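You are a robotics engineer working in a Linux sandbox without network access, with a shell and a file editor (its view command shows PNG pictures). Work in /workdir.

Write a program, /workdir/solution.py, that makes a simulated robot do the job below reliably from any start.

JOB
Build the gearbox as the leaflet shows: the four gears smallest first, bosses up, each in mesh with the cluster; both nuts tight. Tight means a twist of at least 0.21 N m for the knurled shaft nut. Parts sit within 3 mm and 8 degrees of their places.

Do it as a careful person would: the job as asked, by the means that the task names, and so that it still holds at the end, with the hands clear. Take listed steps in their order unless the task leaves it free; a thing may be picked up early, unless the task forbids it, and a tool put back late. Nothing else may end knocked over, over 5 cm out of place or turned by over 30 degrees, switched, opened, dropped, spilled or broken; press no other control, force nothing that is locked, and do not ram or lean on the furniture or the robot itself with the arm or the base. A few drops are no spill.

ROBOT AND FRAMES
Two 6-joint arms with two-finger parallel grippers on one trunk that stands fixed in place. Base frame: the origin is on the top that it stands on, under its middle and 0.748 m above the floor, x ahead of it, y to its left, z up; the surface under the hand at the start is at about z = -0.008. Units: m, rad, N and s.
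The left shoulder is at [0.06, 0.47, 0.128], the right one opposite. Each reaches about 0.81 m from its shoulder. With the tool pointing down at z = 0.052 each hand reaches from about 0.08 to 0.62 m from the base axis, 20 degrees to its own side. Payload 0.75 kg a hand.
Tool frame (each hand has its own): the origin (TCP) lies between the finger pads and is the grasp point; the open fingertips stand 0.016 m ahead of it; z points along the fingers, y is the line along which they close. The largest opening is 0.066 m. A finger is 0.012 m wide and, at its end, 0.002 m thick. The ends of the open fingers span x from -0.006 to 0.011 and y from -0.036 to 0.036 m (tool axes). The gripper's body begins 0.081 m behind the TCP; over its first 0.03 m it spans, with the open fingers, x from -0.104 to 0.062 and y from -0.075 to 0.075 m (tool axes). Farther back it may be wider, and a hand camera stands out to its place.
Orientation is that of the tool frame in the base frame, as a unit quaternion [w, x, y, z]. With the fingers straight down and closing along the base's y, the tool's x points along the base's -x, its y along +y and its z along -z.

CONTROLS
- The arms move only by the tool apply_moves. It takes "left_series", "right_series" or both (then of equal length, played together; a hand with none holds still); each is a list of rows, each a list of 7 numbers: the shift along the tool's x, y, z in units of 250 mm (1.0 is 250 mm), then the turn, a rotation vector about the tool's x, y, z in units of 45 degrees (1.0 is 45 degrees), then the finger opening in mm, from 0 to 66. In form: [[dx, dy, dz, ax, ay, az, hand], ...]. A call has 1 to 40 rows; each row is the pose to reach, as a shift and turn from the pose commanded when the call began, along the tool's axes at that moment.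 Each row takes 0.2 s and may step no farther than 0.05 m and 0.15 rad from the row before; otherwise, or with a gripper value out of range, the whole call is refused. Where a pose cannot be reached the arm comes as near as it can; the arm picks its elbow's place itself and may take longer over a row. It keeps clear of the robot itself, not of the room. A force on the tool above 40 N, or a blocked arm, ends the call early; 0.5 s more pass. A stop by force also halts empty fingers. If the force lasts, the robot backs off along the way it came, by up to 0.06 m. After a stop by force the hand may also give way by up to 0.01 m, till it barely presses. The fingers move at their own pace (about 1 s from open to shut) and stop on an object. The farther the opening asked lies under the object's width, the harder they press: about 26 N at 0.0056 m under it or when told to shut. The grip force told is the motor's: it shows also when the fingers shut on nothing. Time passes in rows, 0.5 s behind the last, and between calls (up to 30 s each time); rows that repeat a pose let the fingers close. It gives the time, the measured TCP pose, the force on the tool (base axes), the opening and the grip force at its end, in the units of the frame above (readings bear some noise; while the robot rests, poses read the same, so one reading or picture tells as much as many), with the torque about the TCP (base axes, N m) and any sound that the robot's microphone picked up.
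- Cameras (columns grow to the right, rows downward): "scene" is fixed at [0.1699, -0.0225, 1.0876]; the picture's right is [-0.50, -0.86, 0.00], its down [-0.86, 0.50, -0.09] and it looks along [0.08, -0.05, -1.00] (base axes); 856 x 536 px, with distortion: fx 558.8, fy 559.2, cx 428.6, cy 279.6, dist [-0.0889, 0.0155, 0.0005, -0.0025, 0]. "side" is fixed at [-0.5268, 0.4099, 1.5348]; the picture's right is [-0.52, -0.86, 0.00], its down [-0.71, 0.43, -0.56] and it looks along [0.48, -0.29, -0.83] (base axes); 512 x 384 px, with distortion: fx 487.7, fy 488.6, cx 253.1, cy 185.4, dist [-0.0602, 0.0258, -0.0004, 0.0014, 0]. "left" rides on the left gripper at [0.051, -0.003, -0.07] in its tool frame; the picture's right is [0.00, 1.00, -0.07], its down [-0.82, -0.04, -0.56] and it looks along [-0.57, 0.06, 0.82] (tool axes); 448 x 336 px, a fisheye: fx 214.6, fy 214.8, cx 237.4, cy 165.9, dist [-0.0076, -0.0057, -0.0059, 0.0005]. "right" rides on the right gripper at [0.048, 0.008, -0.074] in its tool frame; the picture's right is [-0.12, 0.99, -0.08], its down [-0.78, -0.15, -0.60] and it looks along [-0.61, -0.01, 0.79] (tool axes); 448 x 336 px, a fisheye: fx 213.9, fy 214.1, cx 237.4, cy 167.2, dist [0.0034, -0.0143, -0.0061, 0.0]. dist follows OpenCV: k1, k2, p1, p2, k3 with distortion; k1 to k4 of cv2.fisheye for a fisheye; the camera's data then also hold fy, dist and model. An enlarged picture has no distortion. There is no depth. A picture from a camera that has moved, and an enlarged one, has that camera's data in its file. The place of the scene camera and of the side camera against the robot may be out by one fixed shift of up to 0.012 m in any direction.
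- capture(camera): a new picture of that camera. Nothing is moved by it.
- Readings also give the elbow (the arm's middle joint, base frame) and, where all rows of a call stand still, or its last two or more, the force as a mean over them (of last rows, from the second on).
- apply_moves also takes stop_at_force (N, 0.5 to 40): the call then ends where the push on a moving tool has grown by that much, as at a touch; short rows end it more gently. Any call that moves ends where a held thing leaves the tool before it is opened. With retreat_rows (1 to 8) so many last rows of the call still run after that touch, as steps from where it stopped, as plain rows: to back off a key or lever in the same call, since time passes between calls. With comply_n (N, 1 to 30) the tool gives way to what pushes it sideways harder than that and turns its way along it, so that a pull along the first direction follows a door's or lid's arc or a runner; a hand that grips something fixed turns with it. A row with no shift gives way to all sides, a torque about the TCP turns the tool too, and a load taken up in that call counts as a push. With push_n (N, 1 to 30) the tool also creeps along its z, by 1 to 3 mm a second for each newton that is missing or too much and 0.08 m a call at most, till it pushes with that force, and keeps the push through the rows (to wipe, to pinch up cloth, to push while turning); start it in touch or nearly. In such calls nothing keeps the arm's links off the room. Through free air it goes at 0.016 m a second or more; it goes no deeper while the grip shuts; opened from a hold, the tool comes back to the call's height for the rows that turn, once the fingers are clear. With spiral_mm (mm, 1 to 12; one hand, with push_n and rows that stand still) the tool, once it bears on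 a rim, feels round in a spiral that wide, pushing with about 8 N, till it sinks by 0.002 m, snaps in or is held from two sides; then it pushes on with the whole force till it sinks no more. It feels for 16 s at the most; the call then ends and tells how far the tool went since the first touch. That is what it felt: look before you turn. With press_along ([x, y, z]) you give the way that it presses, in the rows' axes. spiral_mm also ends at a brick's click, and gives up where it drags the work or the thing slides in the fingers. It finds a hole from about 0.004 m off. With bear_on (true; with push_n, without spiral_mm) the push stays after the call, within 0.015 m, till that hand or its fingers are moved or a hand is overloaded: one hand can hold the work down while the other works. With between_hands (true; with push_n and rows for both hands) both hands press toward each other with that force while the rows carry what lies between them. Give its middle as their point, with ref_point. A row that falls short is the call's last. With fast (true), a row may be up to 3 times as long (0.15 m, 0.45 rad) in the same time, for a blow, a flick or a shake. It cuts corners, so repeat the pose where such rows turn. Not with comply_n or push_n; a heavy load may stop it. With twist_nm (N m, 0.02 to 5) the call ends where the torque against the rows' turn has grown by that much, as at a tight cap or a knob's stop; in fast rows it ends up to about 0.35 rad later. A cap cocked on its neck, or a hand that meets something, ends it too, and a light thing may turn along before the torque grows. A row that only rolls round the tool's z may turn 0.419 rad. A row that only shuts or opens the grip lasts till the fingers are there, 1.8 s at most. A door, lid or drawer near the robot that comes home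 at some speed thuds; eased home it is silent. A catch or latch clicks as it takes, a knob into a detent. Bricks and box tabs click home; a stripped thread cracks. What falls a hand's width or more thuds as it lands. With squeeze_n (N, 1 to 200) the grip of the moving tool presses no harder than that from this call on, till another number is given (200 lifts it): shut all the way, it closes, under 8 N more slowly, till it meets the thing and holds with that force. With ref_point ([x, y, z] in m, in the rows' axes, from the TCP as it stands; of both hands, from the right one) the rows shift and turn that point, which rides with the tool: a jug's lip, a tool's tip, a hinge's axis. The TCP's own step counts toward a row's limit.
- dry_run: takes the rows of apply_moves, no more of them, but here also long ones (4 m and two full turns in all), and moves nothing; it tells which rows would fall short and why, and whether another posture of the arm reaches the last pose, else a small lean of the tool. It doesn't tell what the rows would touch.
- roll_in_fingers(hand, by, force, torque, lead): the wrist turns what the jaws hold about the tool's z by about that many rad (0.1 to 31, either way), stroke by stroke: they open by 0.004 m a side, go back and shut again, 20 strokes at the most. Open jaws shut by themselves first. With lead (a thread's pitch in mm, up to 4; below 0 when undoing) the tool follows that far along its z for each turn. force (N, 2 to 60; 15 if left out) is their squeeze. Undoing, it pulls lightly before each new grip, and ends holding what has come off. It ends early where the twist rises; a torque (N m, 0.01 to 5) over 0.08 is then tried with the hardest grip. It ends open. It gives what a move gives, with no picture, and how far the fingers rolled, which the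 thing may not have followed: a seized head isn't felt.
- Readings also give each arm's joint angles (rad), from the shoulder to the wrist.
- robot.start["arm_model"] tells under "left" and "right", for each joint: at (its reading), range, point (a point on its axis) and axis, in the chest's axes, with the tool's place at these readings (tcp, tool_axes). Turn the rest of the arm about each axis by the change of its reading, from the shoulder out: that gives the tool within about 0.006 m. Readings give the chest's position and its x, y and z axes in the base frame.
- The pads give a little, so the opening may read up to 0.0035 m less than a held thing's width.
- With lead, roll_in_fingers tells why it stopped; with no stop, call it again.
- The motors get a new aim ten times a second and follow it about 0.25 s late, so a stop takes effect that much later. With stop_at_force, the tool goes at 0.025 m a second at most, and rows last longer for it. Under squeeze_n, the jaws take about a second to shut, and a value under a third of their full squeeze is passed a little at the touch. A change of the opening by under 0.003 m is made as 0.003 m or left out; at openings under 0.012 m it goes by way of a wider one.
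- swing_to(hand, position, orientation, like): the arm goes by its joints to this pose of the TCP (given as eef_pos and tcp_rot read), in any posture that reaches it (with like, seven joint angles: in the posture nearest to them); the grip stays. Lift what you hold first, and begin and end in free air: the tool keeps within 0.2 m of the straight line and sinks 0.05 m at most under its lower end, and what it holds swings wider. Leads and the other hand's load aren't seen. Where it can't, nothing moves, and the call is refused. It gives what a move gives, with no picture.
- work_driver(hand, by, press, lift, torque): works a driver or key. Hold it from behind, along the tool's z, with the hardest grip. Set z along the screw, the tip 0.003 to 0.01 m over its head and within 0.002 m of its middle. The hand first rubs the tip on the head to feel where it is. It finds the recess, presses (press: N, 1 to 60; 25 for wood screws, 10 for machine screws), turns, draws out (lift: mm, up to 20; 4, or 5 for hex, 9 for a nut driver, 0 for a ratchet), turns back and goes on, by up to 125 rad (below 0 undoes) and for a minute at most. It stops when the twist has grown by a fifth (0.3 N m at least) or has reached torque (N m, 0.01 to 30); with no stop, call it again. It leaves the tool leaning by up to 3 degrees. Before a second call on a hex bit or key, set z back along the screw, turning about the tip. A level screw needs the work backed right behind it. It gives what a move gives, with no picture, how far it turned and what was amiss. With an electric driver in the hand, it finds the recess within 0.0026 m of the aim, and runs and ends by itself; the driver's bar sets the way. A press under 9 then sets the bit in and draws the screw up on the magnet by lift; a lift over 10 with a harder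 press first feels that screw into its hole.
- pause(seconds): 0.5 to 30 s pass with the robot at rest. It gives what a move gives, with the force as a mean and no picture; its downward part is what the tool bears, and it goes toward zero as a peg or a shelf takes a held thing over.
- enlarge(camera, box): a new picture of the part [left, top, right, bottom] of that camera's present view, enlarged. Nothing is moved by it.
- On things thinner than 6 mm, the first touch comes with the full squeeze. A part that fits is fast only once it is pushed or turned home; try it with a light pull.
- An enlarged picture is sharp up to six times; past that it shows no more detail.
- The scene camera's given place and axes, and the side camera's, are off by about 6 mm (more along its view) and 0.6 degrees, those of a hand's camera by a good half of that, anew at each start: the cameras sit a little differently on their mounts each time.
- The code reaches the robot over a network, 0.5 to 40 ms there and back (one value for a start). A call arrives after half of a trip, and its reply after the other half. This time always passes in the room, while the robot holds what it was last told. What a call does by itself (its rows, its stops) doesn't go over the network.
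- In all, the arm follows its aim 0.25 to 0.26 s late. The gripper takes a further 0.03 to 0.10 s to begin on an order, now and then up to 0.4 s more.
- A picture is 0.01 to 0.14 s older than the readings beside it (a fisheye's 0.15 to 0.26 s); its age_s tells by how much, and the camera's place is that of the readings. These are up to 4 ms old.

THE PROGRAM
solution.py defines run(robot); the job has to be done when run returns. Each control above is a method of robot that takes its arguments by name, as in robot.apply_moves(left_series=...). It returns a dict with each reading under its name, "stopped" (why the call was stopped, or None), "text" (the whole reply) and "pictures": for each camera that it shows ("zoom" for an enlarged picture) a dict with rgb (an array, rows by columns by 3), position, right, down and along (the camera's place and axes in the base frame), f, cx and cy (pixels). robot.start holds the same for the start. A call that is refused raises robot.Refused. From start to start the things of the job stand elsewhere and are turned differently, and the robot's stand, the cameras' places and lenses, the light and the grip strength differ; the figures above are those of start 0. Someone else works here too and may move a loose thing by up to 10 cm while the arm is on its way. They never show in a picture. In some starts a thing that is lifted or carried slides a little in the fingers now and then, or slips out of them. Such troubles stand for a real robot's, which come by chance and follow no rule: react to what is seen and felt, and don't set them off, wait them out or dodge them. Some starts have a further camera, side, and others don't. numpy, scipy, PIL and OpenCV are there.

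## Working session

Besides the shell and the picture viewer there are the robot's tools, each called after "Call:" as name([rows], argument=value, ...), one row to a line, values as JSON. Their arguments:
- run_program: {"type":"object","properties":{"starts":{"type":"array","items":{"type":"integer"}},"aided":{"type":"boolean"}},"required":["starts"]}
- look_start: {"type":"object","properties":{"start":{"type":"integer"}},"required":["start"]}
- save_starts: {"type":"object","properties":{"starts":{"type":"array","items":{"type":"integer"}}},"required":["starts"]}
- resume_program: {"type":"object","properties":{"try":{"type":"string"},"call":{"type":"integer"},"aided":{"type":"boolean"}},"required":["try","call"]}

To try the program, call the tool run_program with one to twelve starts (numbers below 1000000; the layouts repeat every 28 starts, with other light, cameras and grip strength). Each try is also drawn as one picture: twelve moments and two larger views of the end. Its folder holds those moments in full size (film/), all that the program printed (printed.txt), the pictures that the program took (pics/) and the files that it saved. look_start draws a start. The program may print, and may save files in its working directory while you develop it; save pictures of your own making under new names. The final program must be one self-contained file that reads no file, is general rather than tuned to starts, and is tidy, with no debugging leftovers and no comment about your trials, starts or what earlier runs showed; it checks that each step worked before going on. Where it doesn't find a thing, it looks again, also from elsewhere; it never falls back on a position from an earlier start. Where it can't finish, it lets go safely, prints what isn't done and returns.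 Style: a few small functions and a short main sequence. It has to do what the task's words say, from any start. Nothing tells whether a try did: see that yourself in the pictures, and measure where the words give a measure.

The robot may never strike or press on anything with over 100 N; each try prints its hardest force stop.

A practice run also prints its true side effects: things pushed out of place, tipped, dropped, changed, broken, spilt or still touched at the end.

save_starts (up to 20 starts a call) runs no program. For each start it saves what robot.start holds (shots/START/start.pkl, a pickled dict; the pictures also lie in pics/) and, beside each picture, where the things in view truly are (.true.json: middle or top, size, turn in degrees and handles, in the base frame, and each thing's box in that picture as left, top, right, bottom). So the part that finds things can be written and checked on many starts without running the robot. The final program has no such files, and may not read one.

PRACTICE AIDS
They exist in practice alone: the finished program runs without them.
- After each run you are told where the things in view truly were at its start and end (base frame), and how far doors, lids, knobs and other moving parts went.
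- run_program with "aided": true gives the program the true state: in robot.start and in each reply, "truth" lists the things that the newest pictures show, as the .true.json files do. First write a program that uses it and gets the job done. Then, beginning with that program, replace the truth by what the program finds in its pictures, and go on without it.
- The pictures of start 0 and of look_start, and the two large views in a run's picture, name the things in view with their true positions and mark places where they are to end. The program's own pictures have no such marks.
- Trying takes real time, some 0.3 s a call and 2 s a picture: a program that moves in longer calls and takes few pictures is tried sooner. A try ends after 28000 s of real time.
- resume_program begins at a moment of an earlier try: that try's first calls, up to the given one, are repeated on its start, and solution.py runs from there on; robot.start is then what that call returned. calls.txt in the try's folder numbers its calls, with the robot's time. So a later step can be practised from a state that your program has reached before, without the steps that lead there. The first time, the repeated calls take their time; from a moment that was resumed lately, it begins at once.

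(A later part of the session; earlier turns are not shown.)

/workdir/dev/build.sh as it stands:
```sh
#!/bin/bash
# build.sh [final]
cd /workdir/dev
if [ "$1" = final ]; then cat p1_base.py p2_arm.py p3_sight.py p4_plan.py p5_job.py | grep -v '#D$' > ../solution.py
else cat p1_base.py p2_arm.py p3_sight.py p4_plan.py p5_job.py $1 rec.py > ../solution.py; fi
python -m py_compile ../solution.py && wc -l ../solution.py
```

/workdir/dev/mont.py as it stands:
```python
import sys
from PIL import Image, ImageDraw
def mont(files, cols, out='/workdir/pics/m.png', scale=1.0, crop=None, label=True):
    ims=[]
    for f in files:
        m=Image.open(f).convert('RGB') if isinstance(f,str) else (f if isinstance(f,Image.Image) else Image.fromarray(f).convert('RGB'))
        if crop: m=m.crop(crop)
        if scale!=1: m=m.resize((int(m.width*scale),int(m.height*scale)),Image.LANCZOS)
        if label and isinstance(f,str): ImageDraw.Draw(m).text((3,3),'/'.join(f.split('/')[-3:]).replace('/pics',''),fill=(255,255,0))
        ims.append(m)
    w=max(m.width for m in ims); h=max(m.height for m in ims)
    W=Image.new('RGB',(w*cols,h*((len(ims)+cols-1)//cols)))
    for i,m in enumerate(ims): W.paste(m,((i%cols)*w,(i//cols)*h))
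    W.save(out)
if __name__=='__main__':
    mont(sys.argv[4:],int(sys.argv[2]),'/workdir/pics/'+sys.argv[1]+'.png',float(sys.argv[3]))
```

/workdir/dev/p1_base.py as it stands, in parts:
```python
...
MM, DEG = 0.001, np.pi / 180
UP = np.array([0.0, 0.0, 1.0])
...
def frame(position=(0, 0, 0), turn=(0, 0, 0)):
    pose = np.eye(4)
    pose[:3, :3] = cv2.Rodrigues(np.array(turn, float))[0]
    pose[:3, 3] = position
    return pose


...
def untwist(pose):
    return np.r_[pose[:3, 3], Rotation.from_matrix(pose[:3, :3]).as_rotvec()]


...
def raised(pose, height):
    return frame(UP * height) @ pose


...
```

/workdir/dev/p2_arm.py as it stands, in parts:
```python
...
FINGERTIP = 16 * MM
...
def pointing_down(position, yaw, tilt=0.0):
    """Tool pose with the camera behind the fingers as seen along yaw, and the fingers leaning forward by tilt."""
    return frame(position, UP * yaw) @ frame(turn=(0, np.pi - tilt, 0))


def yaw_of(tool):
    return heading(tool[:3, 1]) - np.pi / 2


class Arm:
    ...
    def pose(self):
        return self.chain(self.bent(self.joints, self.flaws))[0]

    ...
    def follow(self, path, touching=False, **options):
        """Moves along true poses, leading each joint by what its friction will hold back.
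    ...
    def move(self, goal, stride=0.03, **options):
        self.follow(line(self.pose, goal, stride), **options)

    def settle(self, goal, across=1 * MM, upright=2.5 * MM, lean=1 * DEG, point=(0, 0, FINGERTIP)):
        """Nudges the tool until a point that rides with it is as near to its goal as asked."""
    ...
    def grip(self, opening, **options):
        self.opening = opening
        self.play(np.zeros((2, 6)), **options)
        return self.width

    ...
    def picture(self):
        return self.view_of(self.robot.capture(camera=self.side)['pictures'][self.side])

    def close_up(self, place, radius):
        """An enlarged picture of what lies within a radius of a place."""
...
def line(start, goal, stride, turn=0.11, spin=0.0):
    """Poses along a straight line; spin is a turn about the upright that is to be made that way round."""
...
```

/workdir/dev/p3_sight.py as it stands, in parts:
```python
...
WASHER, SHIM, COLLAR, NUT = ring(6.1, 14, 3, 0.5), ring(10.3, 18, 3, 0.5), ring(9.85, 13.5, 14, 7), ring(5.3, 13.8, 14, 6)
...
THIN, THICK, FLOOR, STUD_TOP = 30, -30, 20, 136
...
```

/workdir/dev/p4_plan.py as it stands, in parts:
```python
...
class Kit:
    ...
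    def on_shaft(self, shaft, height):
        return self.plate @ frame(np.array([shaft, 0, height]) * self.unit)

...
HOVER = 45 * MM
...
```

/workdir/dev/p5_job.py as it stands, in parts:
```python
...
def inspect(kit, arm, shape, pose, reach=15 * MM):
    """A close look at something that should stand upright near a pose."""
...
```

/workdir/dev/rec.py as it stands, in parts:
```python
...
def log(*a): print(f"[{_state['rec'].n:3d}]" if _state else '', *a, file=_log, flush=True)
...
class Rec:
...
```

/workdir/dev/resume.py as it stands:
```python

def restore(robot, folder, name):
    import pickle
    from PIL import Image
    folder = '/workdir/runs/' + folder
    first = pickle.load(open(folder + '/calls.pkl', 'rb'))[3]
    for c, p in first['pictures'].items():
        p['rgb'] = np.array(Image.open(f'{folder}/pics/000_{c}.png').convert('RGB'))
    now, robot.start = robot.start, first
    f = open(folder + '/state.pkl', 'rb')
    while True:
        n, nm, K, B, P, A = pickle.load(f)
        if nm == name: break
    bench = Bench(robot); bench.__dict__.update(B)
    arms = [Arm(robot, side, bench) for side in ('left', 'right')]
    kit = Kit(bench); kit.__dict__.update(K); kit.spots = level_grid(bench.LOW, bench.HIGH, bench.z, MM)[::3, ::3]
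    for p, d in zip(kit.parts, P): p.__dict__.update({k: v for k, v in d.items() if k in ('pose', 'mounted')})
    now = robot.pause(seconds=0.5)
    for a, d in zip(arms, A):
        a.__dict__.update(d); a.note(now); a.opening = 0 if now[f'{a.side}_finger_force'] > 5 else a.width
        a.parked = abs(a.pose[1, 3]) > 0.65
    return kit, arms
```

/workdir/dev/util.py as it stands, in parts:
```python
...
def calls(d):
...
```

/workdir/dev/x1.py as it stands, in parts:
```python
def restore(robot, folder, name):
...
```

```bash
cd /workdir/runs/015_start2; cut -c1-250 log.txt
```

```text
[ 10]    settle 7 [-0.5  0.8  0.7] [0.1 0.1 0. ]
[ 26] undo
[ 26] [[-28 -30 -33 -36 -39 -42 -45 -47 -50 -53 -56 -59 -62 -65 -68]
 [  3   3   3   3   4   4   4   4   4   4   4   4   4   4   4]
 [ -0  -0   0   0   0   1   1   1   2   2   2   2   2   3   3]
 [128 128 128 128 128 128 128 128 128 128 128 128 128 128 128]
 [ 25  25  25  24  24  24  24  23  23  23  23  23  23  23  23]
 [ -1 -13 -13  -4  -5   4 -13 -17 -15  -8 -10  -9  -7  -8 -10]
 [-45 -44 -44 -44 -44 -44 -44 -42 -40 -37 -34 -31 -28 -25 -22]]
[ 62] do
[ 62] [[-68 -67 -65 -63 -61 -60 -58 -57 -55 -53 -52 -50 -48 -47 -45 -43 -42 -40 -38 -37 -35 -34 -32 -30 -28 -27 -26 -24 -23 -21 -19 -18 -16 -14 -12 -10  -7]
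 [  4   4   4   4   4   4   4   4   4   4   4   4   4   4   4   5   5   5   5   5   5   5   5   5   5   5   5   5   5   5   5   5   5   6   6   6   6]
 [  3   3   3   3   2   2   2   2   2   2   2   2   2   2   1   1   1   1   1   1   0   0   0   0   0  -0  -0  -0  -0  -1  -1  -1  -1  -2  -2  -2  -2]
 [128 128 128 128 128 128 128 128 128 128 128 128 128 128 128 128 128 128 128 128 128 128 128 128 128 128 128 128 128 128 128 128 128 129 129 129 129]
 [ 23  23  23  23  23  23  23  23  23  23  23  23  23  23  23  23  23  23  23  23  23  23  23  23  23  23  23  23  23  23  24  24  24  24  24  24  25]
 [-10  -3   2   6   3   8   8   6   6  10  11  13  14  21  19  21  23  24  21  27  38  37  41  44  38  47  48  54  57  62  65  66  61  53  52  56  25]
 [-22 -23 -25 -27 -28 -30 -32 -33 -35 -37 -38 -40 -42 -43 -45 -47 -48 -50 -52 -53 -55 -56 -58 -59 -61 -63 -64 -65 -66 -67 -69 -70 -70 -70 -71 -71 -71]]
[ 65]    settle 1 [ 0.4 -0.9 -0.7] [-0.1  0.2 -0.5]
[ 91] x 0.0
[ 91] [[-29 -28 -26 -24 -23 -21 -20 -18 -17 -15 -14 -12 -10  -8  -6  -5  -3  -1   1   2   5   6   8  10  11]
 [ -1  -1  -2  -2  -2  -2  -2  -2  -2  -2  -2  -3  -3  -3  -3  -3  -4  -4  -4  -4  -5  -5  -5  -5  -5]
 [ -0  -0  -0  -0  -0  -0  -0  -0  -0  -0  -0  -0  -0   0   0   0   1   1   2   2   2   3   4   4   4]
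 [127 127 127 127 127 127 127 127 127 127 127 128 128 128 127 127 127 127 127 127 127 127 127 127 128]
 [ 24  24  24  23  23  23  23  23  23  23  24  24  24  24  24  24  24  24  24  24  24  24  23  23  23]
 [ -4   2   3  15  14  20  26  32  33  42  40  38  39  39  40  41  34  38  23  31  13  30  19  22  24]
 [-71 -71 -71 -71 -71 -71 -71 -71 -71 -71 -72 -72 -72 -72 -72 -72 -72 -72 -72 -72 -73 -73 -73 -73 -73]]
[105]    settle 11 [-0.1  0.1  1. ] [ 0.1 -0.   0.1]
[131] x 2.5
[131] [[-27 -26 -24 -22 -21 -19 -18 -17 -16 -14 -12 -10  -8  -7  -5  -4  -2  -0   2   3   6   7   9  11  13]
 [  2   2   2   2   2   2   2   2   2   1   1   1   1   0  -0  -0  -1  -1  -1  -2  -2  -3  -3  -3  -3]
 [ -0  -0  -0  -0  -1  -1  -1  -1  -1  -1  -1  -1  -0  -0  -0  -0  -0   0   0   0   1   1   1   2   2]
 [126 126 126 126 126 126 126 126 126 126 126 126 126 126 126 126 126 126 126 126 126 126 126 126 126]
 [ 24  24  24  24  24  23  23  23  23  24  24  24  24  24  24  25  25  25  25  25  25  25  25  24  24]
 [ -1   5  -2  -4   6  19  25  42  59  56  56  42  48  57  52  52  52  49  49  50  47  42  48  35  24]
 [-73 -73 -73 -73 -73 -73 -73 -73 -73 -73 -74 -74 -74 -74 -75 -75 -75 -75 -75 -76 -76 -76 -76 -76 -76]]
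[138]    settle 5 [-0.4 -0.1  0.6] [ 0.1 -0.   0.1]
[164] x 5.0
[164] [[-28 -27 -25 -23 -21 -19 -18 -17 -15 -14 -12 -11  -9  -8  -5  -4  -3  -0   1   3   5   7   8  10  13]
 [  5   5   5   5   5   5   5   5   5   5   5   6   6   6   6   6   6   6   7   7   7   7   7   8   8]
 [ -0  -0  -0  -0  -1  -1  -1  -1  -2  -2  -2  -2  -2  -2  -3  -3  -3  -3  -4  -4  -5  -5  -6  -6  -7]
 [126 126 126 126 126 126 126 126 126 126 126 126 126 126 126 126 126 126 126 126 126 126 126 126 126]
 [ 25  25  24  24  24  24  24  23  23  23  23  23  24  24  24  24  24  24  25  25  25  25  25  25  24]
 [ -4  11   5   9   4  -6   6  16  24  35  41  46  49  46  45  51  48  50  43  38  40  38  31  49  20]
 [-76 -76 -76 -76 -76 -76 -76 -76 -76 -76 -77 -77 -77 -77 -77 -78 -78 -78 -78 -78 -78 -79 -79 -79 -79]]
[169]    settle 3 [-0.3  0.6 -0.4] [-0.4  0.2  0. ]
[195] x 2.5
[195] [[-28 -27 -25 -23 -21 -19 -17 -16 -15 -13 -12 -10  -9  -8  -6  -4  -2  -0   1   3   5   7   8  10  12]
 [ -0  -0   0   0   0   0   0   0   0   1   0   0   0   0   0   0  -0  -0  -1  -1  -1  -1  -2  -2  -2]
 [ -0  -0  -0  -0  -0  -0  -0  -0  -0  -0  -0  -0  -0  -0  -0  -1  -0  -0  -0  -0   0   0   1   1   1]
 [128 127 127 127 128 127 127 127 127 128 128 128 128 128 128 128 128 128 128 128 128 128 128 128 128]
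 [ 25  25  25  25  24  24  24  24  23  23  23  23  23  24  24  24  24  24  24  24  25  25  25  25  25]
 [  5  11  12  12   2   0  -3   6  13  25  29  33  47  54  49  43  41  40  40  49  49  45  48  47  47]
 [-79 -79 -79 -79 -79 -79 -79 -79 -79 -79 -79 -79 -79 -80 -80 -80 -80 -80 -80 -81 -81 -81 -81 -81 -81]]
[206]    settle 9 [ 0.4  0.5 -0.6] [ 0.3 -0.2  0.1]
[238] undo
[238] [[-28 -29 -30 -32 -34 -36 -37 -39 -41 -43 -44 -46 -49 -50 -52 -53 -55 -56 -57 -59 -61 -62 -64 -66 -68 -70 -71 -73 -75 -76 -78]
 [  2   2   2   2   2   2   2   2   2   2   2   2   2   2   3   2   3   3   3   3   3   3   4   4   4   4   4   4   4   4   4]
 [ -0  -0  -0   0   0  -0  -0  -0   0   0   0   0   1   1   1   1   1   1   1   2   2   2   3   3   3   4   4   4   4   5   5]
 [127 127 127 128 128 128 128 128 128 128 128 128 129 129 129 129 128 128 128 128 129 129 128 128 128 128 128 129 129 129 129]
 [ 25  25  25  25  25  25  25  25  25  25  25  24  24  24  24  24  24  23  23  24  24  24  24  24  24  25  25  25  25  25  25]
 [  2 -21 -24 -25 -27 -18 -20 -16 -18 -10 -11 -15   2  -9   0 -11 -20 -30 -41 -50 -47 -45 -44 -43 -37 -38 -37 -34 -39 -33 -32]
 [-81 -81 -80 -80 -80 -80 -80 -80 -80 -80 -80 -80 -80 -80 -80 -80 -80 -79 -79 -79 -79 -78 -78 -78 -78 -78 -78 -77 -77 -77 -77]]
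```

```bash
cd /workdir/dev
cat resume.py > x1.py; cat >> x1.py <<'E'

def run(robot):
    robot = Rec(robot)
    kit, arms = restore(robot, '011_start0', 'black shim')
    arm = arms[1]; part = kit.parts[7]; shape = SHIM
    part.pose = frame((.152, .001, kit.bench.z))
    for tilt, x, press, relax in ((0, 2.5, 5.5, 0), (0, 2.5, 3, 0), (0, 2.5, 5, 1), (0, 0, 3, 0), (0, 5, 3, 0), (10, 5.5, 3, 0), (20, 6, 3, 0), (-10, 0, 3, 0), (0, 2.5, 3, 0), (30, 6, 3, 0)):
        log('== variant', tilt, x, press, relax)
        tool = lambda: pointing_down(part.pose[:3, 3], 79 * DEG, tilt * DEG) @ frame((-x * MM, 0, -FINGERTIP))
        try:
            arm.opening = 50 * MM
            arm.move(raised(tool(), HOVER))
            part.pose = inspect(kit, arm, shape, part.pose).pose
            arm.settle(raised(tool(), 10 * MM), across=1.5 * MM)
            arm.move(raised(tool(), -press * MM), 0.005, touching=True)
            log('touch', untwist(inv(tool()) @ arm.pose) * 1e3, arm.slack)
            if relax: arm.move(arm.pose); log('relaxed', untwist(inv(tool()) @ arm.pose) * 1e3, arm.slack)
            arm.grip(0); log('shut', arm.width * 1e3, untwist(inv(tool()) @ arm.pose) * 1e3)
            low = arm.pose
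            arm.close_up(part.pose[:3, 3], 0.028)
            arm.move(raised(low, 10 * MM), 0.003); log('up10', arm.width * 1e3)
            arm.close_up(part.pose[:3, 3] + UP * 0.01, 0.028)
            arm.move(raised(low, 45 * MM), 0.015); log('up45', arm.width * 1e3)
            arm.settle(raised(low, 8 * MM), across=2 * MM)
            arm.move(raised(low, -1 * MM), 0.005, touching=True); log('down', arm.width * 1e3)
        except Setback as e:
            log('SETBACK')
        arm.grip(50 * MM)
    arm.move(raised(arm.pose, 0.04))
E
./build.sh x1.py
```

```text
1192 ../solution.py
```

Call:
resume_program(try="011_start0", call=334)

```text
start 0: the program ran to its end; ended at 772 s after 162 calls; force stops 0; side effects: none; picture: runs/016_start0/film.png
truly, at the start (base frame, m): bronze washer middle [0.262, 0.228, 0.029], turned -91.0 degrees; spacer collar middle [0.297, -0.458, -0.001], turned 79.0 degrees; black shim middle [0.265, 0.179, 0.029], turned -86.0 degrees; stepped gear cluster middle [0.183, 0.179, 0.034], turned -127.0 degrees; smallest gear middle [0.349, 0.215, 0.001], turned 64.0 degrees; small gear middle [0.4, -0.454, 0.001], turned -138.0 degrees; large gear middle [0.425, -0.304, 0.001], turned -61.0 degrees; largest gear middle [0.149, -0.16, 0.001], turned 20.0 degrees; bearing bridge middle [0.405, -0.007, -0.002], turned -89.0 degrees; knurled shaft nut middle [0.423, 0.08, -0.001], turned -26.0 degrees; knurled shaft nut middle [0.319, 0.033, -0.001], turned 31.0 degrees; knurled tower cap middle [0.314, 0.318, 0.007], turned -137.0 degrees; throttle slide middle [0.379, 0.366, 0.029], turned -61.0 degrees; red choke plunger middle [0.375, 0.412, 0.025], turned -86.0 degrees; orange air filter middle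 [0.239, 0.424, 0.014], turned -49.0 degrees; leaflet middle [0.604, -0.11, 0.126], turned -79.0 degrees
truly, at the end (base frame, m): bronze washer middle [0.297, -0.085, 0.015], turned -53.0 degrees; spacer collar middle [0.301, -0.145, 0.021], turned 132.0 degrees; black shim middle [0.148, 0.007, -0.007], turned -108.0 degrees; stepped gear cluster middle [0.296, -0.085, 0.059], turned -127.0 degrees; smallest gear middle [0.3, -0.145, 0.042], turned 4.0 degrees; small gear middle [0.301, -0.145, 0.06], turned -92.0 degrees; large gear middle [0.3, -0.145, 0.078], turned -27.0 degrees; largest gear middle [0.3, -0.145, 0.095], turned 4.0 degrees; bearing bridge middle [0.405, -0.007, -0.002], turned -89.0 degrees; knurled shaft nut middle [0.423, 0.08, -0.001], turned -26.0 degrees; knurled shaft nut middle [0.319, 0.033, -0.001], turned 31.0 degrees; knurled tower cap middle [0.314, 0.318, 0.007], turned -137.0 degrees; red fibre gasket middle [0.232, 0.928, 0.019], turned -86.0 degrees; float chamber lid middle [0.293, 0.842, -0.001], turned -86.0 degrees; blue fuel union middle [0.356, 0.869, -0.002], turned 124.0 degrees; throttle slide middle [0.379, 0.366, 0.029], turned -61.0 degrees
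```

```bash
cd /workdir/runs/016_start0; cut -c1-150 log.txt; ls pics | tail -32
```

```text
[  1] == variant 0 2.5 5.5 0
[  3]   inspect 0.69 [-0.8 -0.9 -0. ] 
[ 12]    settle 9 [-0.4 -0.7  0.6] [-0.4  0.3  0.1]
[ 13] touch [ 3.2  1.1  0.9 -2.6  2.3  5.2] [-0.8  2.  -0.8 -0.2 -3.8 -3. ]
[ 14] shut 34.6 [ 2.8  0.2  0.8 -2.7  0.5  7.1]
[ 16] up10 34.6
[ 18] up45 34.6
[ 21]    settle 3 [0.2 1.3 2.3] [ 0.4 -0.2  0.2]
[ 22] down 34.6
[ 23] == variant 0 2.5 3 0
[ 25]   inspect 0.67 [-0.6  2.6 -0. ] 
[ 27]    settle 2 [ 0.8 -1.2  0.8] [-0.5  0.2 -0.1]
[ 28] touch [ 0.4  0.7  0.6 -3.3 -0.8 -4.7] [-1.   1.4  0.9 -0.5 -2.5  1.5]
[ 29] shut 34.6 [ 0.6 -1.8  1.1 -2.5  1.8 -1.3]
[ 31] up10 34.6
[ 33] up45 34.6
[ 35]    settle 2 [ 0.2 -0.9  0.4] [-0.5  0.1 -0.1]
[ 36] down 34.6
[ 37] == variant 0 2.5 5 1
[ 39]   inspect 0.67 [ 0.5 -1.8  0.1] 
[ 41]    settle 2 [-0.  -0.3  1.2] [-0.1  0.1  0. ]
[ 42] touch [ 0.3  0.2  0.8  0.9 -1.  -1.8] [-1.3  1.6  1.1  1.4 -4.3 -0.8]
[ 43] relaxed [ 0.3  0.2  0.8  0.9 -1.  -1.8] [-1.   1.   1.   1.  -1.  -0.8]
[ 44] shut 34.6 [ 0.6  1.5  0.9 -0.3 -0.7  1.6]
[ 46] up10 34.6
[ 48] up45 34.6
[ 50]    settle 2 [0.  0.2 1.3] [ 0.1 -0.   0.4]
[ 51] down 34.6
[ 52] == variant 0 0 3 0
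[ 54]   inspect 0.73 [-2.1  1.6 -0. ] 
[ 56]    settle 2 [0.3 0.1 0.9] [-0.1  0.2  0.1]
[ 57] touch [-0.4  1.1  0.8 -3.5  1.8  2.7] [-1.2  1.1  2.1 -0.6 -4.7 -1.6]
[ 58] shut 34.6 [-1.3 -0.7  0.8 -2.  -1.9  4.9]
[ 60] up10 34.6
[ 62] up45 34.6
[ 64]    settle 2 [ 0.7  0.4 -0. ] [-0.1 -0.1 -0.1]
[ 65] down 34.6
[ 66] == variant 0 5 3 0
[ 68]   inspect 0.74 [0.2 0.7 0. ] 
[ 70]    settle 2 [-0.4 -1.1 -1. ] [-0.6 -0.1 -0.2]
[ 71] touch [ 0.7 -0.1  0.7 -0.7  2.7  5.7] [-0.   1.3  1.2 -1.3 -4.1 -0.9]
[ 72] shut 34.6 [ 0.3  1.9  1.  -0.4  0.6  1.4]
[ 74] up10 34.6
[ 76] up45 34.6
[ 78]    settle 2 [ 0.5 -0.   2.2] [0.2 0.2 0.1]
[ 79] down 34.6
[ 80] == variant 10 5.5 3 0
[ 82]   inspect 0.73 [-2.1  1.5 -0.1] 
[ 85]    settle 3 [-0.  -0.6  1.1] [ 0.  -0.3 -0.4]
[ 86] touch [-0.6 -0.9  0.1 -0.3  0.8  2.6] [ 1.7  1.2  2.1 -1.4 -5.1  1.1]
[ 87] shut 34.6 [-1.5  0.5  0.2 -0.5 -6.   3.2]
[ 89] up10 34.6
[ 91] up45 34.6
[ 93]    settle 2 [0.3 1.3 0.7] [-0.1 -0.1  0.2]
[ 94] down 34.6
[ 95] == variant 20 6 3 0
[ 97]   inspect 0.71 [-0.8  0.8  0. ] 
[ 99]    settle 2 [0.3 0.7 1.1] [0.  0.2 0.1]
[100] touch [ 1.6 -1.  -1.1 -4.8  0.3  2.6] [ 0.5  1.8  0.1 -3.7 -3.5  3.7]
[101] shut 34.6 [ 0.7 -3.9 -0.7  0.5 -4.2  7.8]
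[103] up10 34.6
[105] up45 34.6
[107]    settle 2 [0.7 0.8 0.8] [ 0.  -0.   0.1]
[108] down 34.2
[109] == variant -10 0 3 0
[111]   inspect 0.68 [ 4.   1.8 -0. ] 
[113]    settle 2 [0.6 0.7 1.1] [ 0.3 -0.4  0.5]
[114] touch [-0.6 -1.1  0.3  1.8 -1.9 -0.8] [ 0.4  1.2  1.6 -0.2 -3.  -0.3]
[115] shut 34.6 [-0.7 -0.6  0.3  2.3 -2.9 -8. ]
[117] up10 34.6
[119] up45 34.6
[125]    settle 6 [ 0.5 -1.  -0.8] [-0.3 -0.   0.2]
[126] down 34.6
[127] == variant 0 2.5 3 0
[129]   inspect 0.68 [ 0.5  0.7 -0.1] 
[131]    settle 2 [-0.1  0.9  2. ] [ 0.3  0.2 -0.1]
[132] touch [ 0.7  0.2  0.6 -0.4  1.2 -5.6] [-1.1  1.4  0.9  0.8 -3.4  1.3]
[133] shut 34.6 [ 0.3 -2.4  0.8 -2.2 -3.1  3.3]
[135] up10 34.6
[137] up45 34.6
[139]    settle 2 [-0.5 -0.9  1.1] [-0.2  0.1 -0.2]
[140] down 34.6
[141] == variant 30 6 3 0
[143]   inspect 0.72 [ 1.7 -1.1  0.1] 
[152]    settle 9 [-0.3 -0.2  0.4] [0.1 0.3 0.3]
[153] touch [ 0.5  1.9 -1.4 -1.8 -2.9 -4.5] [-2.3  1.8  0.2  1.2 -2.9 -0.7]
[154] shut 34.6 [ -0.1   1.6  -1.1  -4.  -10.2  -4.4]
[156] up10 34.6
[158] up45 34.6
[159]    settle 1 [ 0.9 -1.  -2.5] [-0.5  0.  -0.1]
[160] down 34.6
453_zoom.json
453_zoom.png
460_zoom.json
460_zoom.png
466_zoom.json
466_zoom.png
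468_zoom.json
468_zoom.png
475_zoom.json
475_zoom.png
480_zoom.json
480_zoom.png
483_zoom.json
483_zoom.png
490_zoom.json
490_zoom.png
495_zoom.json
495_zoom.png
497_zoom.json
497_zoom.png
508_zoom.json
508_zoom.png
513_zoom.json
513_zoom.png
515_zoom.json
515_zoom.png
523_zoom.json
523_zoom.png
535_zoom.json
535_zoom.png
537_zoom.json
537_zoom.png
```

```bash
cd /workdir/dev
cat resume.py > x1.py; cat >> x1.py <<'E'

def run(robot):
    robot = Rec(robot)
    kit, arms = restore(robot, '011_start0', 'smallest gear')
    arm = arms[1]
    arm.picture()
    arm.slack = np.array([-1.6, 1.6, 2.2, -1.3, -8.3, -2.7])
    seat = frame(kit.on_shaft(THICK, 36)[:3, 3], UP * yaw_of(arm.pose))
    held = inv(arm.pose) @ raised(seat, 5.3 * MM)
    def go(path):
        poses = []
        for h, a in path: poses += line((poses or [arm.pose])[-1], seat @ frame(UP * h * MM, UP * a * DEG) @ inv(held), 0.006, 0.06)
        arm.follow(poses, touching=True)
        q = robot.last
        T = q['truth']['things'] if isinstance(q['truth'], dict) else q['truth']
        log(path[-1], untwist(inv(seat) @ arm.pose @ held) * [1e3, 1e3, 1e3, 57, 57, 57.3], arm.slack, [(x['yaw'], x['centre'][2]) for x in T if x['name'] in ('smallest gear', 'stepped gear cluster')])
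        return (inv(seat) @ arm.pose @ held)[2, 3]
    for a in np.arange(0, 15, 1.2):
        go([(12, a), (-3, a)])
    log('twists')
    for k in range(14):
        a += 3.7
        if go([(12, a - 3.7), (12, a), (-3, a)]) > 3 * MM:
            if k % 2:
                for b in (3, 6, 9, 12, 0): go([(-3, a + b)])
            else:
                go([(-3, a + 8), (-3, a - 8), (-3, a)])
    arm.grip(50 * MM)
    arm.move(raised(arm.pose, 0.13))
    arm.picture()
E
./build.sh x1.py
```

```text
1193 ../solution.py
```

Call:
resume_program(try="011_start0", call=208, aided=true)

```text
start 0: the program ran to its end; ended at 512 s after 73 calls; force stops 0; side effects: none; picture: runs/017_start0/film.png
truly, at the start (base frame, m): bronze washer middle [0.262, 0.228, 0.029], turned -91.0 degrees; spacer collar middle [0.297, -0.458, -0.001], turned 79.0 degrees; black shim middle [0.265, 0.179, 0.029], turned -86.0 degrees; stepped gear cluster middle [0.183, 0.179, 0.034], turned -127.0 degrees; smallest gear middle [0.349, 0.215, 0.001], turned 64.0 degrees; small gear middle [0.4, -0.454, 0.001], turned -138.0 degrees; large gear middle [0.425, -0.304, 0.001], turned -61.0 degrees; largest gear middle [0.149, -0.16, 0.001], turned 20.0 degrees; bearing bridge middle [0.405, -0.007, -0.002], turned -89.0 degrees; knurled shaft nut middle [0.423, 0.08, -0.001], turned -26.0 degrees; knurled shaft nut middle [0.319, 0.033, -0.001], turned 31.0 degrees; knurled tower cap middle [0.314, 0.318, 0.007], turned -137.0 degrees; throttle slide middle [0.379, 0.366, 0.029], turned -61.0 degrees; red choke plunger middle [0.375, 0.412, 0.025], turned -86.0 degrees; orange air filter middle [0.239, 0.424, 0.014], turned -49.0 degrees; leaflet middle [0.604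, -0.11, 0.126], turned -79.0 degrees
truly, at the end (base frame, m): bronze washer middle [0.297, -0.085, 0.015], turned -57.0 degrees; spacer collar middle [0.301, -0.145, 0.021], turned 132.0 degrees; black shim middle [0.265, 0.179, 0.029], turned -86.0 degrees; stepped gear cluster middle [0.297, -0.085, 0.059], turned -134.0 degrees; smallest gear middle [0.3, -0.144, 0.036], turned 58.0 degrees; small gear middle [0.4, -0.454, 0.001], turned -138.0 degrees; large gear middle [0.425, -0.304, 0.001], turned -61.0 degrees; largest gear middle [0.149, -0.16, 0.001], turned 20.0 degrees; bearing bridge middle [0.405, -0.007, -0.002], turned -89.0 degrees; knurled shaft nut middle [0.423, 0.08, -0.001], turned -26.0 degrees; knurled shaft nut middle [0.319, 0.033, -0.001], turned 31.0 degrees; leaflet middle [0.604, -0.11, 0.126], turned -79.0 degrees; red fibre gasket middle [0.232, 0.928, 0.019], turned -86.0 degrees; float chamber lid middle [0.293, 0.842, -0.001], turned -86.0 degrees; blue fuel union middle [0.356, 0.869, -0.002], turned 124.0 degrees; slide spring middle [0.32, 0.525, 0.004], turned -105.0 degrees
```

```bash
cd /workdir/runs/017_start0; cut -c1-170 log.txt | sed 's/np.float64//'
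```

```text
[  3] (-3, (0.0)) [ 0.5  0.3  3.8  0.1 -0.4 -0. ] [-0.9  1.9  1.8 -1.7 -5.8 -0.6] [(-124.0, 0.059), (2.0, 0.042)]
[  4] (-3, (1.2)) [ 0.6  0.2  3.7 -0.1 -0.4  1.1] [-1.4  1.9  1.9 -0.1 -5.6 -2.7] [(-124.0, 0.059), (3.0, 0.042)]
[  5] (-3, (2.4)) [ 0.4  0.3 -0.8 -0.   0.2  2.2] [-1.3  1.   2.3  1.4 -5.6 -3.2] [(-124.0, 0.059), (4.0, 0.038)]
[  6] (-3, (3.5999999999999996)) [ 0.7  0.2 -1.6  0.1  0.2  3.5] [-0.7  0.9  2.3  0.  -4.7 -0.9] [(-124.0, 0.059), (5.0, 0.037)]
[  7] (-3, (4.8)) [ 0.3  0.2 -1.7  0.  -0.1  4.9] [-0.7  1.1  1.3 -0.6 -1.9 -0.5] [(-125.0, 0.059), (7.0, 0.037)]
[  8] (-3, (6.0)) [ 0.3 -0.1 -1.9  0.1  0.1  6. ] [-0.7  1.   1.8 -0.4 -3.8 -0.6] [(-125.0, 0.059), (8.0, 0.037)]
[  9] (-3, (7.199999999999999)) [ 0.1  0.2 -0.7  0.  -0.   7.5] [-0.4  1.2  1.5 -0.7 -3.6  1.3] [(-128.0, 0.059), (9.0, 0.038)]
[ 10] (-3, (8.4)) [ 0.5  0.5 -1.6 -0.  -0.   8.4] [-1.2  1.1  1.5 -0.2 -2.5 -1.6] [(-130.0, 0.059), (10.0, 0.037)]
[ 11] (-3, (9.6)) [ 0.5  0.4 -1.3  0.  -0.1  9.4] [-1.3  1.2  1.3  1.  -2.  -2.8] [(-131.0, 0.059), (11.0, 0.037)]
[ 12] (-3, (10.799999999999999)) [ 0.6  0.4 -1.7  0.1  0.  10.7] [-1.   1.   1.8  0.2 -3.  -1.7] [(-134.0, 0.059), (12.0, 0.037)]
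[ 13] (-3, (12.0)) [ 0.3  0.3 -1.8  0.  -0.1 12. ] [-1.1  1.1  1.2 -0.6 -1.5 -1. ] [(-135.0, 0.059), (14.0, 0.037)]
[ 14] (-3, (13.2)) [ 0.5  0.3 -1.9 -0.   0.  13.3] [-1.2  1.   1.6 -0.3 -2.7 -0.6] [(-136.0, 0.059), (15.0, 0.036)]
[ 15] (-3, (14.399999999999999)) [ 0.8  0.3 -1.9  0.1 -0.2 14.1] [-0.8  1.1  1.4 -0.3 -1.5 -2.7] [(-138.0, 0.059), (16.0, 0.037)]
[ 15] twists
[ 16] (-3, (18.099999999999998)) [ 0.6  0.4  3.6 -0.2 -0.5 18. ] [-1.8  2.   1.5  2.3 -4.4 -3.2] [(-139.0, 0.059), (20.0, 0.042)]
[ 17] (-3, (18.099999999999998)) [ 0.5  0.7 -1.2 -0.  -0.1 17.8] [-1.1  1.   1.   1.5 -0.5 -4. ] [(-140.0, 0.059), (26.0, 0.037)]
[ 18] (-3, (21.799999999999997)) [ 0.8  0.1  3.5 -0.1 -0.5 21.6] [-1.2  1.9  1.6  1.3 -4.2 -3.2] [(-140.0, 0.059), (29.0, 0.042)]
[ 19] (-3, (24.799999999999997)) [ 0.9 -0.   3.3 -0.2 -0.6 24. ] [-1.2  2.   1.4  1.7 -3.4 -7.2] [(-141.0, 0.059), (32.0, 0.042)]
[ 20] (-3, (27.799999999999997)) [ 1.   0.2  3.2 -0.2 -0.6 27. ] [-1.4  2.   1.2  1.8 -2.7 -7.6] [(-143.0, 0.059), (34.0, 0.042)]
[ 21] (-3, (30.799999999999997)) [ 1.5  0.7  3.  -0.2 -0.9 30. ] [-1.7  2.   0.9  1.5 -0.4 -7.9] [(-143.0, 0.059), (35.0, 0.042)]
[ 22] (-3, (33.8)) [ 1.9  0.9  3.  -0.2 -0.9 32.4] [ -1.6   2.    0.2   0.7   2.2 -11.4] [(-143.0, 0.059), (35.0, 0.042)]
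[ 23] (-3, (21.799999999999997)) [ 0.1  0.1  3.2 -0.4 -0.3 23.8] [-1.   1.9  1.5  1.2 -5.3 12.8] [(-143.0, 0.059), (34.0, 0.042)]
[ 24] (-3, (25.499999999999996)) [ 0.1  0.  -1.6 -0.  -0.2 25.6] [-1.   1.3  0.9  0.9 -1.2 -0.3] [(-143.0, 0.059), (36.0, 0.037)]
[ 25] (-3, (29.199999999999996)) [ 0.2  0.1  3.2 -0.1 -0.4 29.2] [-1.   1.9  1.5  0.9 -4.9 -1.4] [(-143.0, 0.059), (39.0, 0.042)]
[ 26] (-3, (32.199999999999996)) [ 0.4  0.1  3.1 -0.1 -0.4 30.8] [ -1.1   1.9   1.3   1.4  -3.8 -10.9] [(-143.0, 0.059), (41.0, 0.042)]
[ 27] (-3, (35.199999999999996)) [ 0.6  0.2  3.1 -0.1 -0.6 33.7] [ -1.1   2.    1.1   1.1  -2.8 -12. ] [(-145.0, 0.059), (42.0, 0.042)]
[ 28] (-3, (38.199999999999996)) [ 0.9  0.5  3.1 -0.2 -0.7 37.1] [-1.2  2.   0.7  0.7 -1.8 -8.6] [(-145.0, 0.059), (42.0, 0.042)]
[ 29] (-3, (41.199999999999996)) [ 1.1  0.6  3.2 -0.2 -0.8 39.7] [ -1.3   2.1   0.1   0.6  -0.1 -11.5] [(-146.0, 0.059), (43.0, 0.042)]
[ 30] (-3, (29.199999999999996)) [ 1.3  0.6 -1.  -0.2 -0.4 29.6] [-0.5  1.3  1.3 -0.5 -0.7  2.6] [(-140.0, 0.059), (33.0, 0.038)]
[ 31] (-3, (32.9)) [ 1.1  0.6  3.3 -0.2 -0.5 33. ] [-1.7  1.9  1.7  1.6 -4.  -1.2] [(-140.0, 0.059), (36.0, 0.042)]
[ 32] (-3, (32.9)) [ 1.2  0.7 -0.3 -0.2 -0.5 32.9] [-0.9  1.2  0.   1.2  2.5 -2. ] [(-139.0, 0.059), (36.0, 0.039)]
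[ 33] (-3, (36.6)) [ 1.1  0.7  3.4 -0.1 -0.4 36.4] [-1.5  1.8  2.   1.  -5.1 -3.4] [(-140.0, 0.059), (39.0, 0.042)]
[ 34] (-3, (39.6)) [ 1.4  0.6  3.4 -0.3 -0.5 38.5] [ -1.8   1.9   1.7   2.1  -3.4 -10.4] [(-141.0, 0.059), (41.0, 0.042)]
[ 35] (-3, (42.6)) [ 1.3  0.7  3.4 -0.3 -0.6 40.8] [ -2.    1.9   1.5   2.3  -2.8 -15.3] [(-142.0, 0.059), (43.0, 0.042)]
[ 36] (-3, (45.6)) [ 2.1  1.2  3.3 -0.4 -0.8 43.7] [ -2.3   2.    1.3   2.   -0.7 -16.5] [(-143.0, 0.059), (43.0, 0.042)]
[ 37] (-3, (48.6)) [ 2.3  1.6  3.3 -0.4 -1.  46.8] [ -2.3   2.    1.    1.    2.7 -15.3] [(-144.0, 0.059), (44.0, 0.042)]
[ 38] (-3, (36.6)) [ 3.   1.7  3.3 -0.6 -0.8 37.8] [-3.2  1.8  2.   1.  -1.6  5.8] [(-143.0, 0.059), (39.0, 0.042)]
[ 39] (-3, (40.300000000000004)) [ 3.   1.9  3.4 -0.3 -0.9 40.5] [-2.5  1.8  2.   0.9 -1.7 -1.4] [(-142.0, 0.059), (42.0, 0.042)]
[ 40] (-3, (40.300000000000004)) [ 3.5  2.2  3.3  0.  -1.  38.5] [ -0.9   1.5   1.1  -1.3   1.1 -13.8] [(-143.0, 0.059), (38.0, 0.042)]
[ 41] (-3, (44.00000000000001)) [ 3.2  2.5  3.5 -0.2 -0.8 44.1] [-2.9  1.7  2.6  0.5 -3.3 -2.2] [(-143.0, 0.059), (44.0, 0.042)]
[ 42] (-3, (47.00000000000001)) [ 2.9  3.   0.7 -0.1 -0.6 46.8] [-3.1  1.3  2.1  0.2 -1.1 -4.6] [(-143.0, 0.059), (47.0, 0.039)]
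[ 43] (-3, (50.00000000000001)) [ 2.8  3.1 -0.4 -0.2 -0.7 49.8] [-3.3  1.3  1.6 -0.7  3.  -5. ] [(-147.0, 0.059), (50.0, 0.038)]
[ 44] (-3, (53.00000000000001)) [ 2.8  3.1 -0.8 -0.3 -0.8 52.9] [-3.3  1.3  1.2 -1.7  4.4 -4.1] [(-151.0, 0.059), (53.0, 0.038)]
[ 45] (-3, (56.00000000000001)) [ 2.5  2.8 -1.3 -0.3 -0.8 55.9] [-3.1  1.3  0.8 -1.8  5.1 -3.6] [(-156.0, 0.059), (56.0, 0.038)]
[ 46] (-3, (44.00000000000001)) [ 2.9  2.7 -1.6 -0.1 -0.6 44.6] [-2.7  1.   1.8 -2.6  1.   3.8] [(-144.0, 0.059), (45.0, 0.037)]
[ 47] (-3, (47.70000000000001)) [ 2.9  2.7  3.7 -0.  -0.9 47.9] [-2.2  1.8  2.2 -1.7 -2.7  0.3] [(-144.0, 0.059), (48.0, 0.042)]
[ 48] (-3, (47.70000000000001)) [ 3.4  3.   2.8 -0.3 -1.  47.9] [-2.2  1.4  1.  -0.3  1.2 -1.7] [(-142.0, 0.059), (56.0, 0.042)]
[ 49] (-3, (51.40000000000001)) [ 3.   3.1  3.3 -0.1 -0.9 51.7] [-2.7  1.7  2.1 -1.3 -2.   0.1] [(-142.0, 0.059), (60.0, 0.042)]
[ 50] (-3, (54.40000000000001)) [ 3.   3.1  3.2 -0.1 -1.  53.5] [-2.5  1.8  1.9 -3.5 -0.6 -8.1] [(-143.0, 0.059), (61.0, 0.042)]
[ 51] (-3, (57.40000000000001)) [ 2.8  3.   3.1 -0.3 -1.  55.9] [ -3.1   1.9   1.5  -1.9   2.1 -13.6] [(-143.0, 0.059), (63.0, 0.042)]
[ 52] (-3, (60.40000000000001)) [ 1.9  2.2  3.3 -0.3 -0.9 59.8] [-2.3  2.   1.1 -2.4  1.3 -6.1] [(-144.0, 0.059), (63.0, 0.042)]
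[ 53] (-3, (63.40000000000001)) [ 1.5  1.6  3.3 -0.3 -0.8 62.2] [ -2.    2.    0.8  -1.7   0.8 -10.6] [(-144.0, 0.059), (64.0, 0.042)]
[ 54] (-3, (51.40000000000001)) [ 2.   1.7  3.  -0.4 -0.5 53.3] [-2.8  1.7  2.3 -0.1 -4.4 11.3] [(-143.0, 0.059), (56.0, 0.042)]
[ 55] (-3, (55.100000000000016)) [ 1.9  1.7  3.1 -0.2 -0.4 55.2] [-2.3  1.6  2.4  0.8 -5.  -2.3] [(-142.0, 0.059), (58.0, 0.042)]
[ 56] (-3, (55.100000000000016)) [ 1.9  1.6  3.1 -0.2 -0.8 54.1] [-1.3  1.6  0.3 -0.1  0.4 -8.7] [(-142.0, 0.059), (57.0, 0.042)]
[ 57] (-3, (58.80000000000002)) [ 1.6  1.6  3.4 -0.2 -0.2 59. ] [-2.5  1.6  2.8  1.5 -6.9 -2.3] [(-142.0, 0.059), (62.0, 0.042)]
[ 58] (-3, (61.80000000000002)) [ 1.7  1.6  3.2 -0.4 -0.4 60.3] [ -2.7   1.8   2.    2.   -3.5 -14. ] [(-142.0, 0.059), (63.0, 0.042)]
[ 59] (-3, (64.80000000000001)) [ 1.1  1.8  0.7 -0.3 -0.3 64.5] [-2.7  1.5  1.5  1.7 -2.3 -5.3] [(-143.0, 0.059), (67.0, 0.039)]
[ 60] (-3, (67.80000000000001)) [ 0.8  1.7 -1.2 -0.3 -0.2 67.2] [-2.9  1.3  1.   2.1  0.1 -7.7] [(-147.0, 0.059), (69.0, 0.037)]
[ 61] (-3, (70.80000000000001)) [ 0.8  1.9 -1.6 -0.1 -0.4 70.6] [-2.2  1.3  0.3  0.   2.7 -3.6] [(-153.0, 0.059), (73.0, 0.037)]
[ 62] (-3, (58.80000000000002)) [ 1.9  1.3 -1.9  0.  -0.3 59.4] [-1.5  0.9  2.  -2.6 -1.4  5.3] [(-138.0, 0.059), (62.0, 0.037)]
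[ 63] (-3, (62.50000000000002)) [ 1.5  1.5  3.5 -0.3 -0.5 62.6] [-2.3  1.8  1.9  1.1 -4.1 -2.2] [(-138.0, 0.059), (64.0, 0.042)]
[ 64] (-3, (62.50000000000002)) [ 1.4  1.6  0.4 -0.3 -0.6 61.9] [-1.6  1.3 -0.4  0.1  2.7 -5.8] [(-137.0, 0.059), (63.0, 0.039)]
[ 65] (-3, (66.20000000000002)) [ 1.5  1.5  3.5 -0.4 -0.5 66. ] [-2.5  1.9  1.8  1.4 -3.7 -4.8] [(-140.0, 0.059), (67.0, 0.043)]
[ 66] (-3, (69.20000000000002)) [ 1.6  1.5  3.5 -0.5 -0.5 67.2] [ -2.6   1.9   1.5   2.   -2.1 -17.6] [(-140.0, 0.059), (68.0, 0.043)]
[ 67] (-3, (72.20000000000002)) [ 1.3  0.9  3.6 -0.5 -0.6 69.7] [ -2.2   2.1   1.1   2.2  -0.9 -20.3] [(-140.0, 0.059), (68.0, 0.043)]
[ 68] (-3, (75.20000000000002)) [ 0.9 -0.2  3.6 -0.3 -0.8 73.2] [ -0.2   2.1   0.5  -0.7   0.2 -13.3] [(-141.0, 0.059), (68.0, 0.043)]
[ 69] (-3, (78.20000000000002)) [ 0.7 -1.4  3.7 -0.9 -0.5 76.9] [  0.9   2.3  -0.9   2.1   1.5 -11.5] [(-141.0, 0.059), (68.0, 0.043)]
[ 70] (-3, (66.20000000000002)) [-0.2 -1.  -2.  -0.2  0.4 66.5] [ 0.6  1.   1.1  4.1 -4.3  0.8] [(-134.0, 0.059), (58.0, 0.037)]
```

```bash
cd /workdir/dev
R=../runs/011_start2/ov; python mont.py a 4 0.55 $R/0084_inspect.jpg $R/0105_inspect.jpg $R/0139_inspect.jpg $R/0169_inspect.jpg $R/0229_inspect.jpg $R/0277_inspect.jpg $R/0305_inspect.jpg $R/0340_inspect.jpg $R/0363_inspect.jpg $R/0075_plate.jpg $R/0257_plate.jpg $R/0350_plate.jpg
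```

```text
(no output)
```

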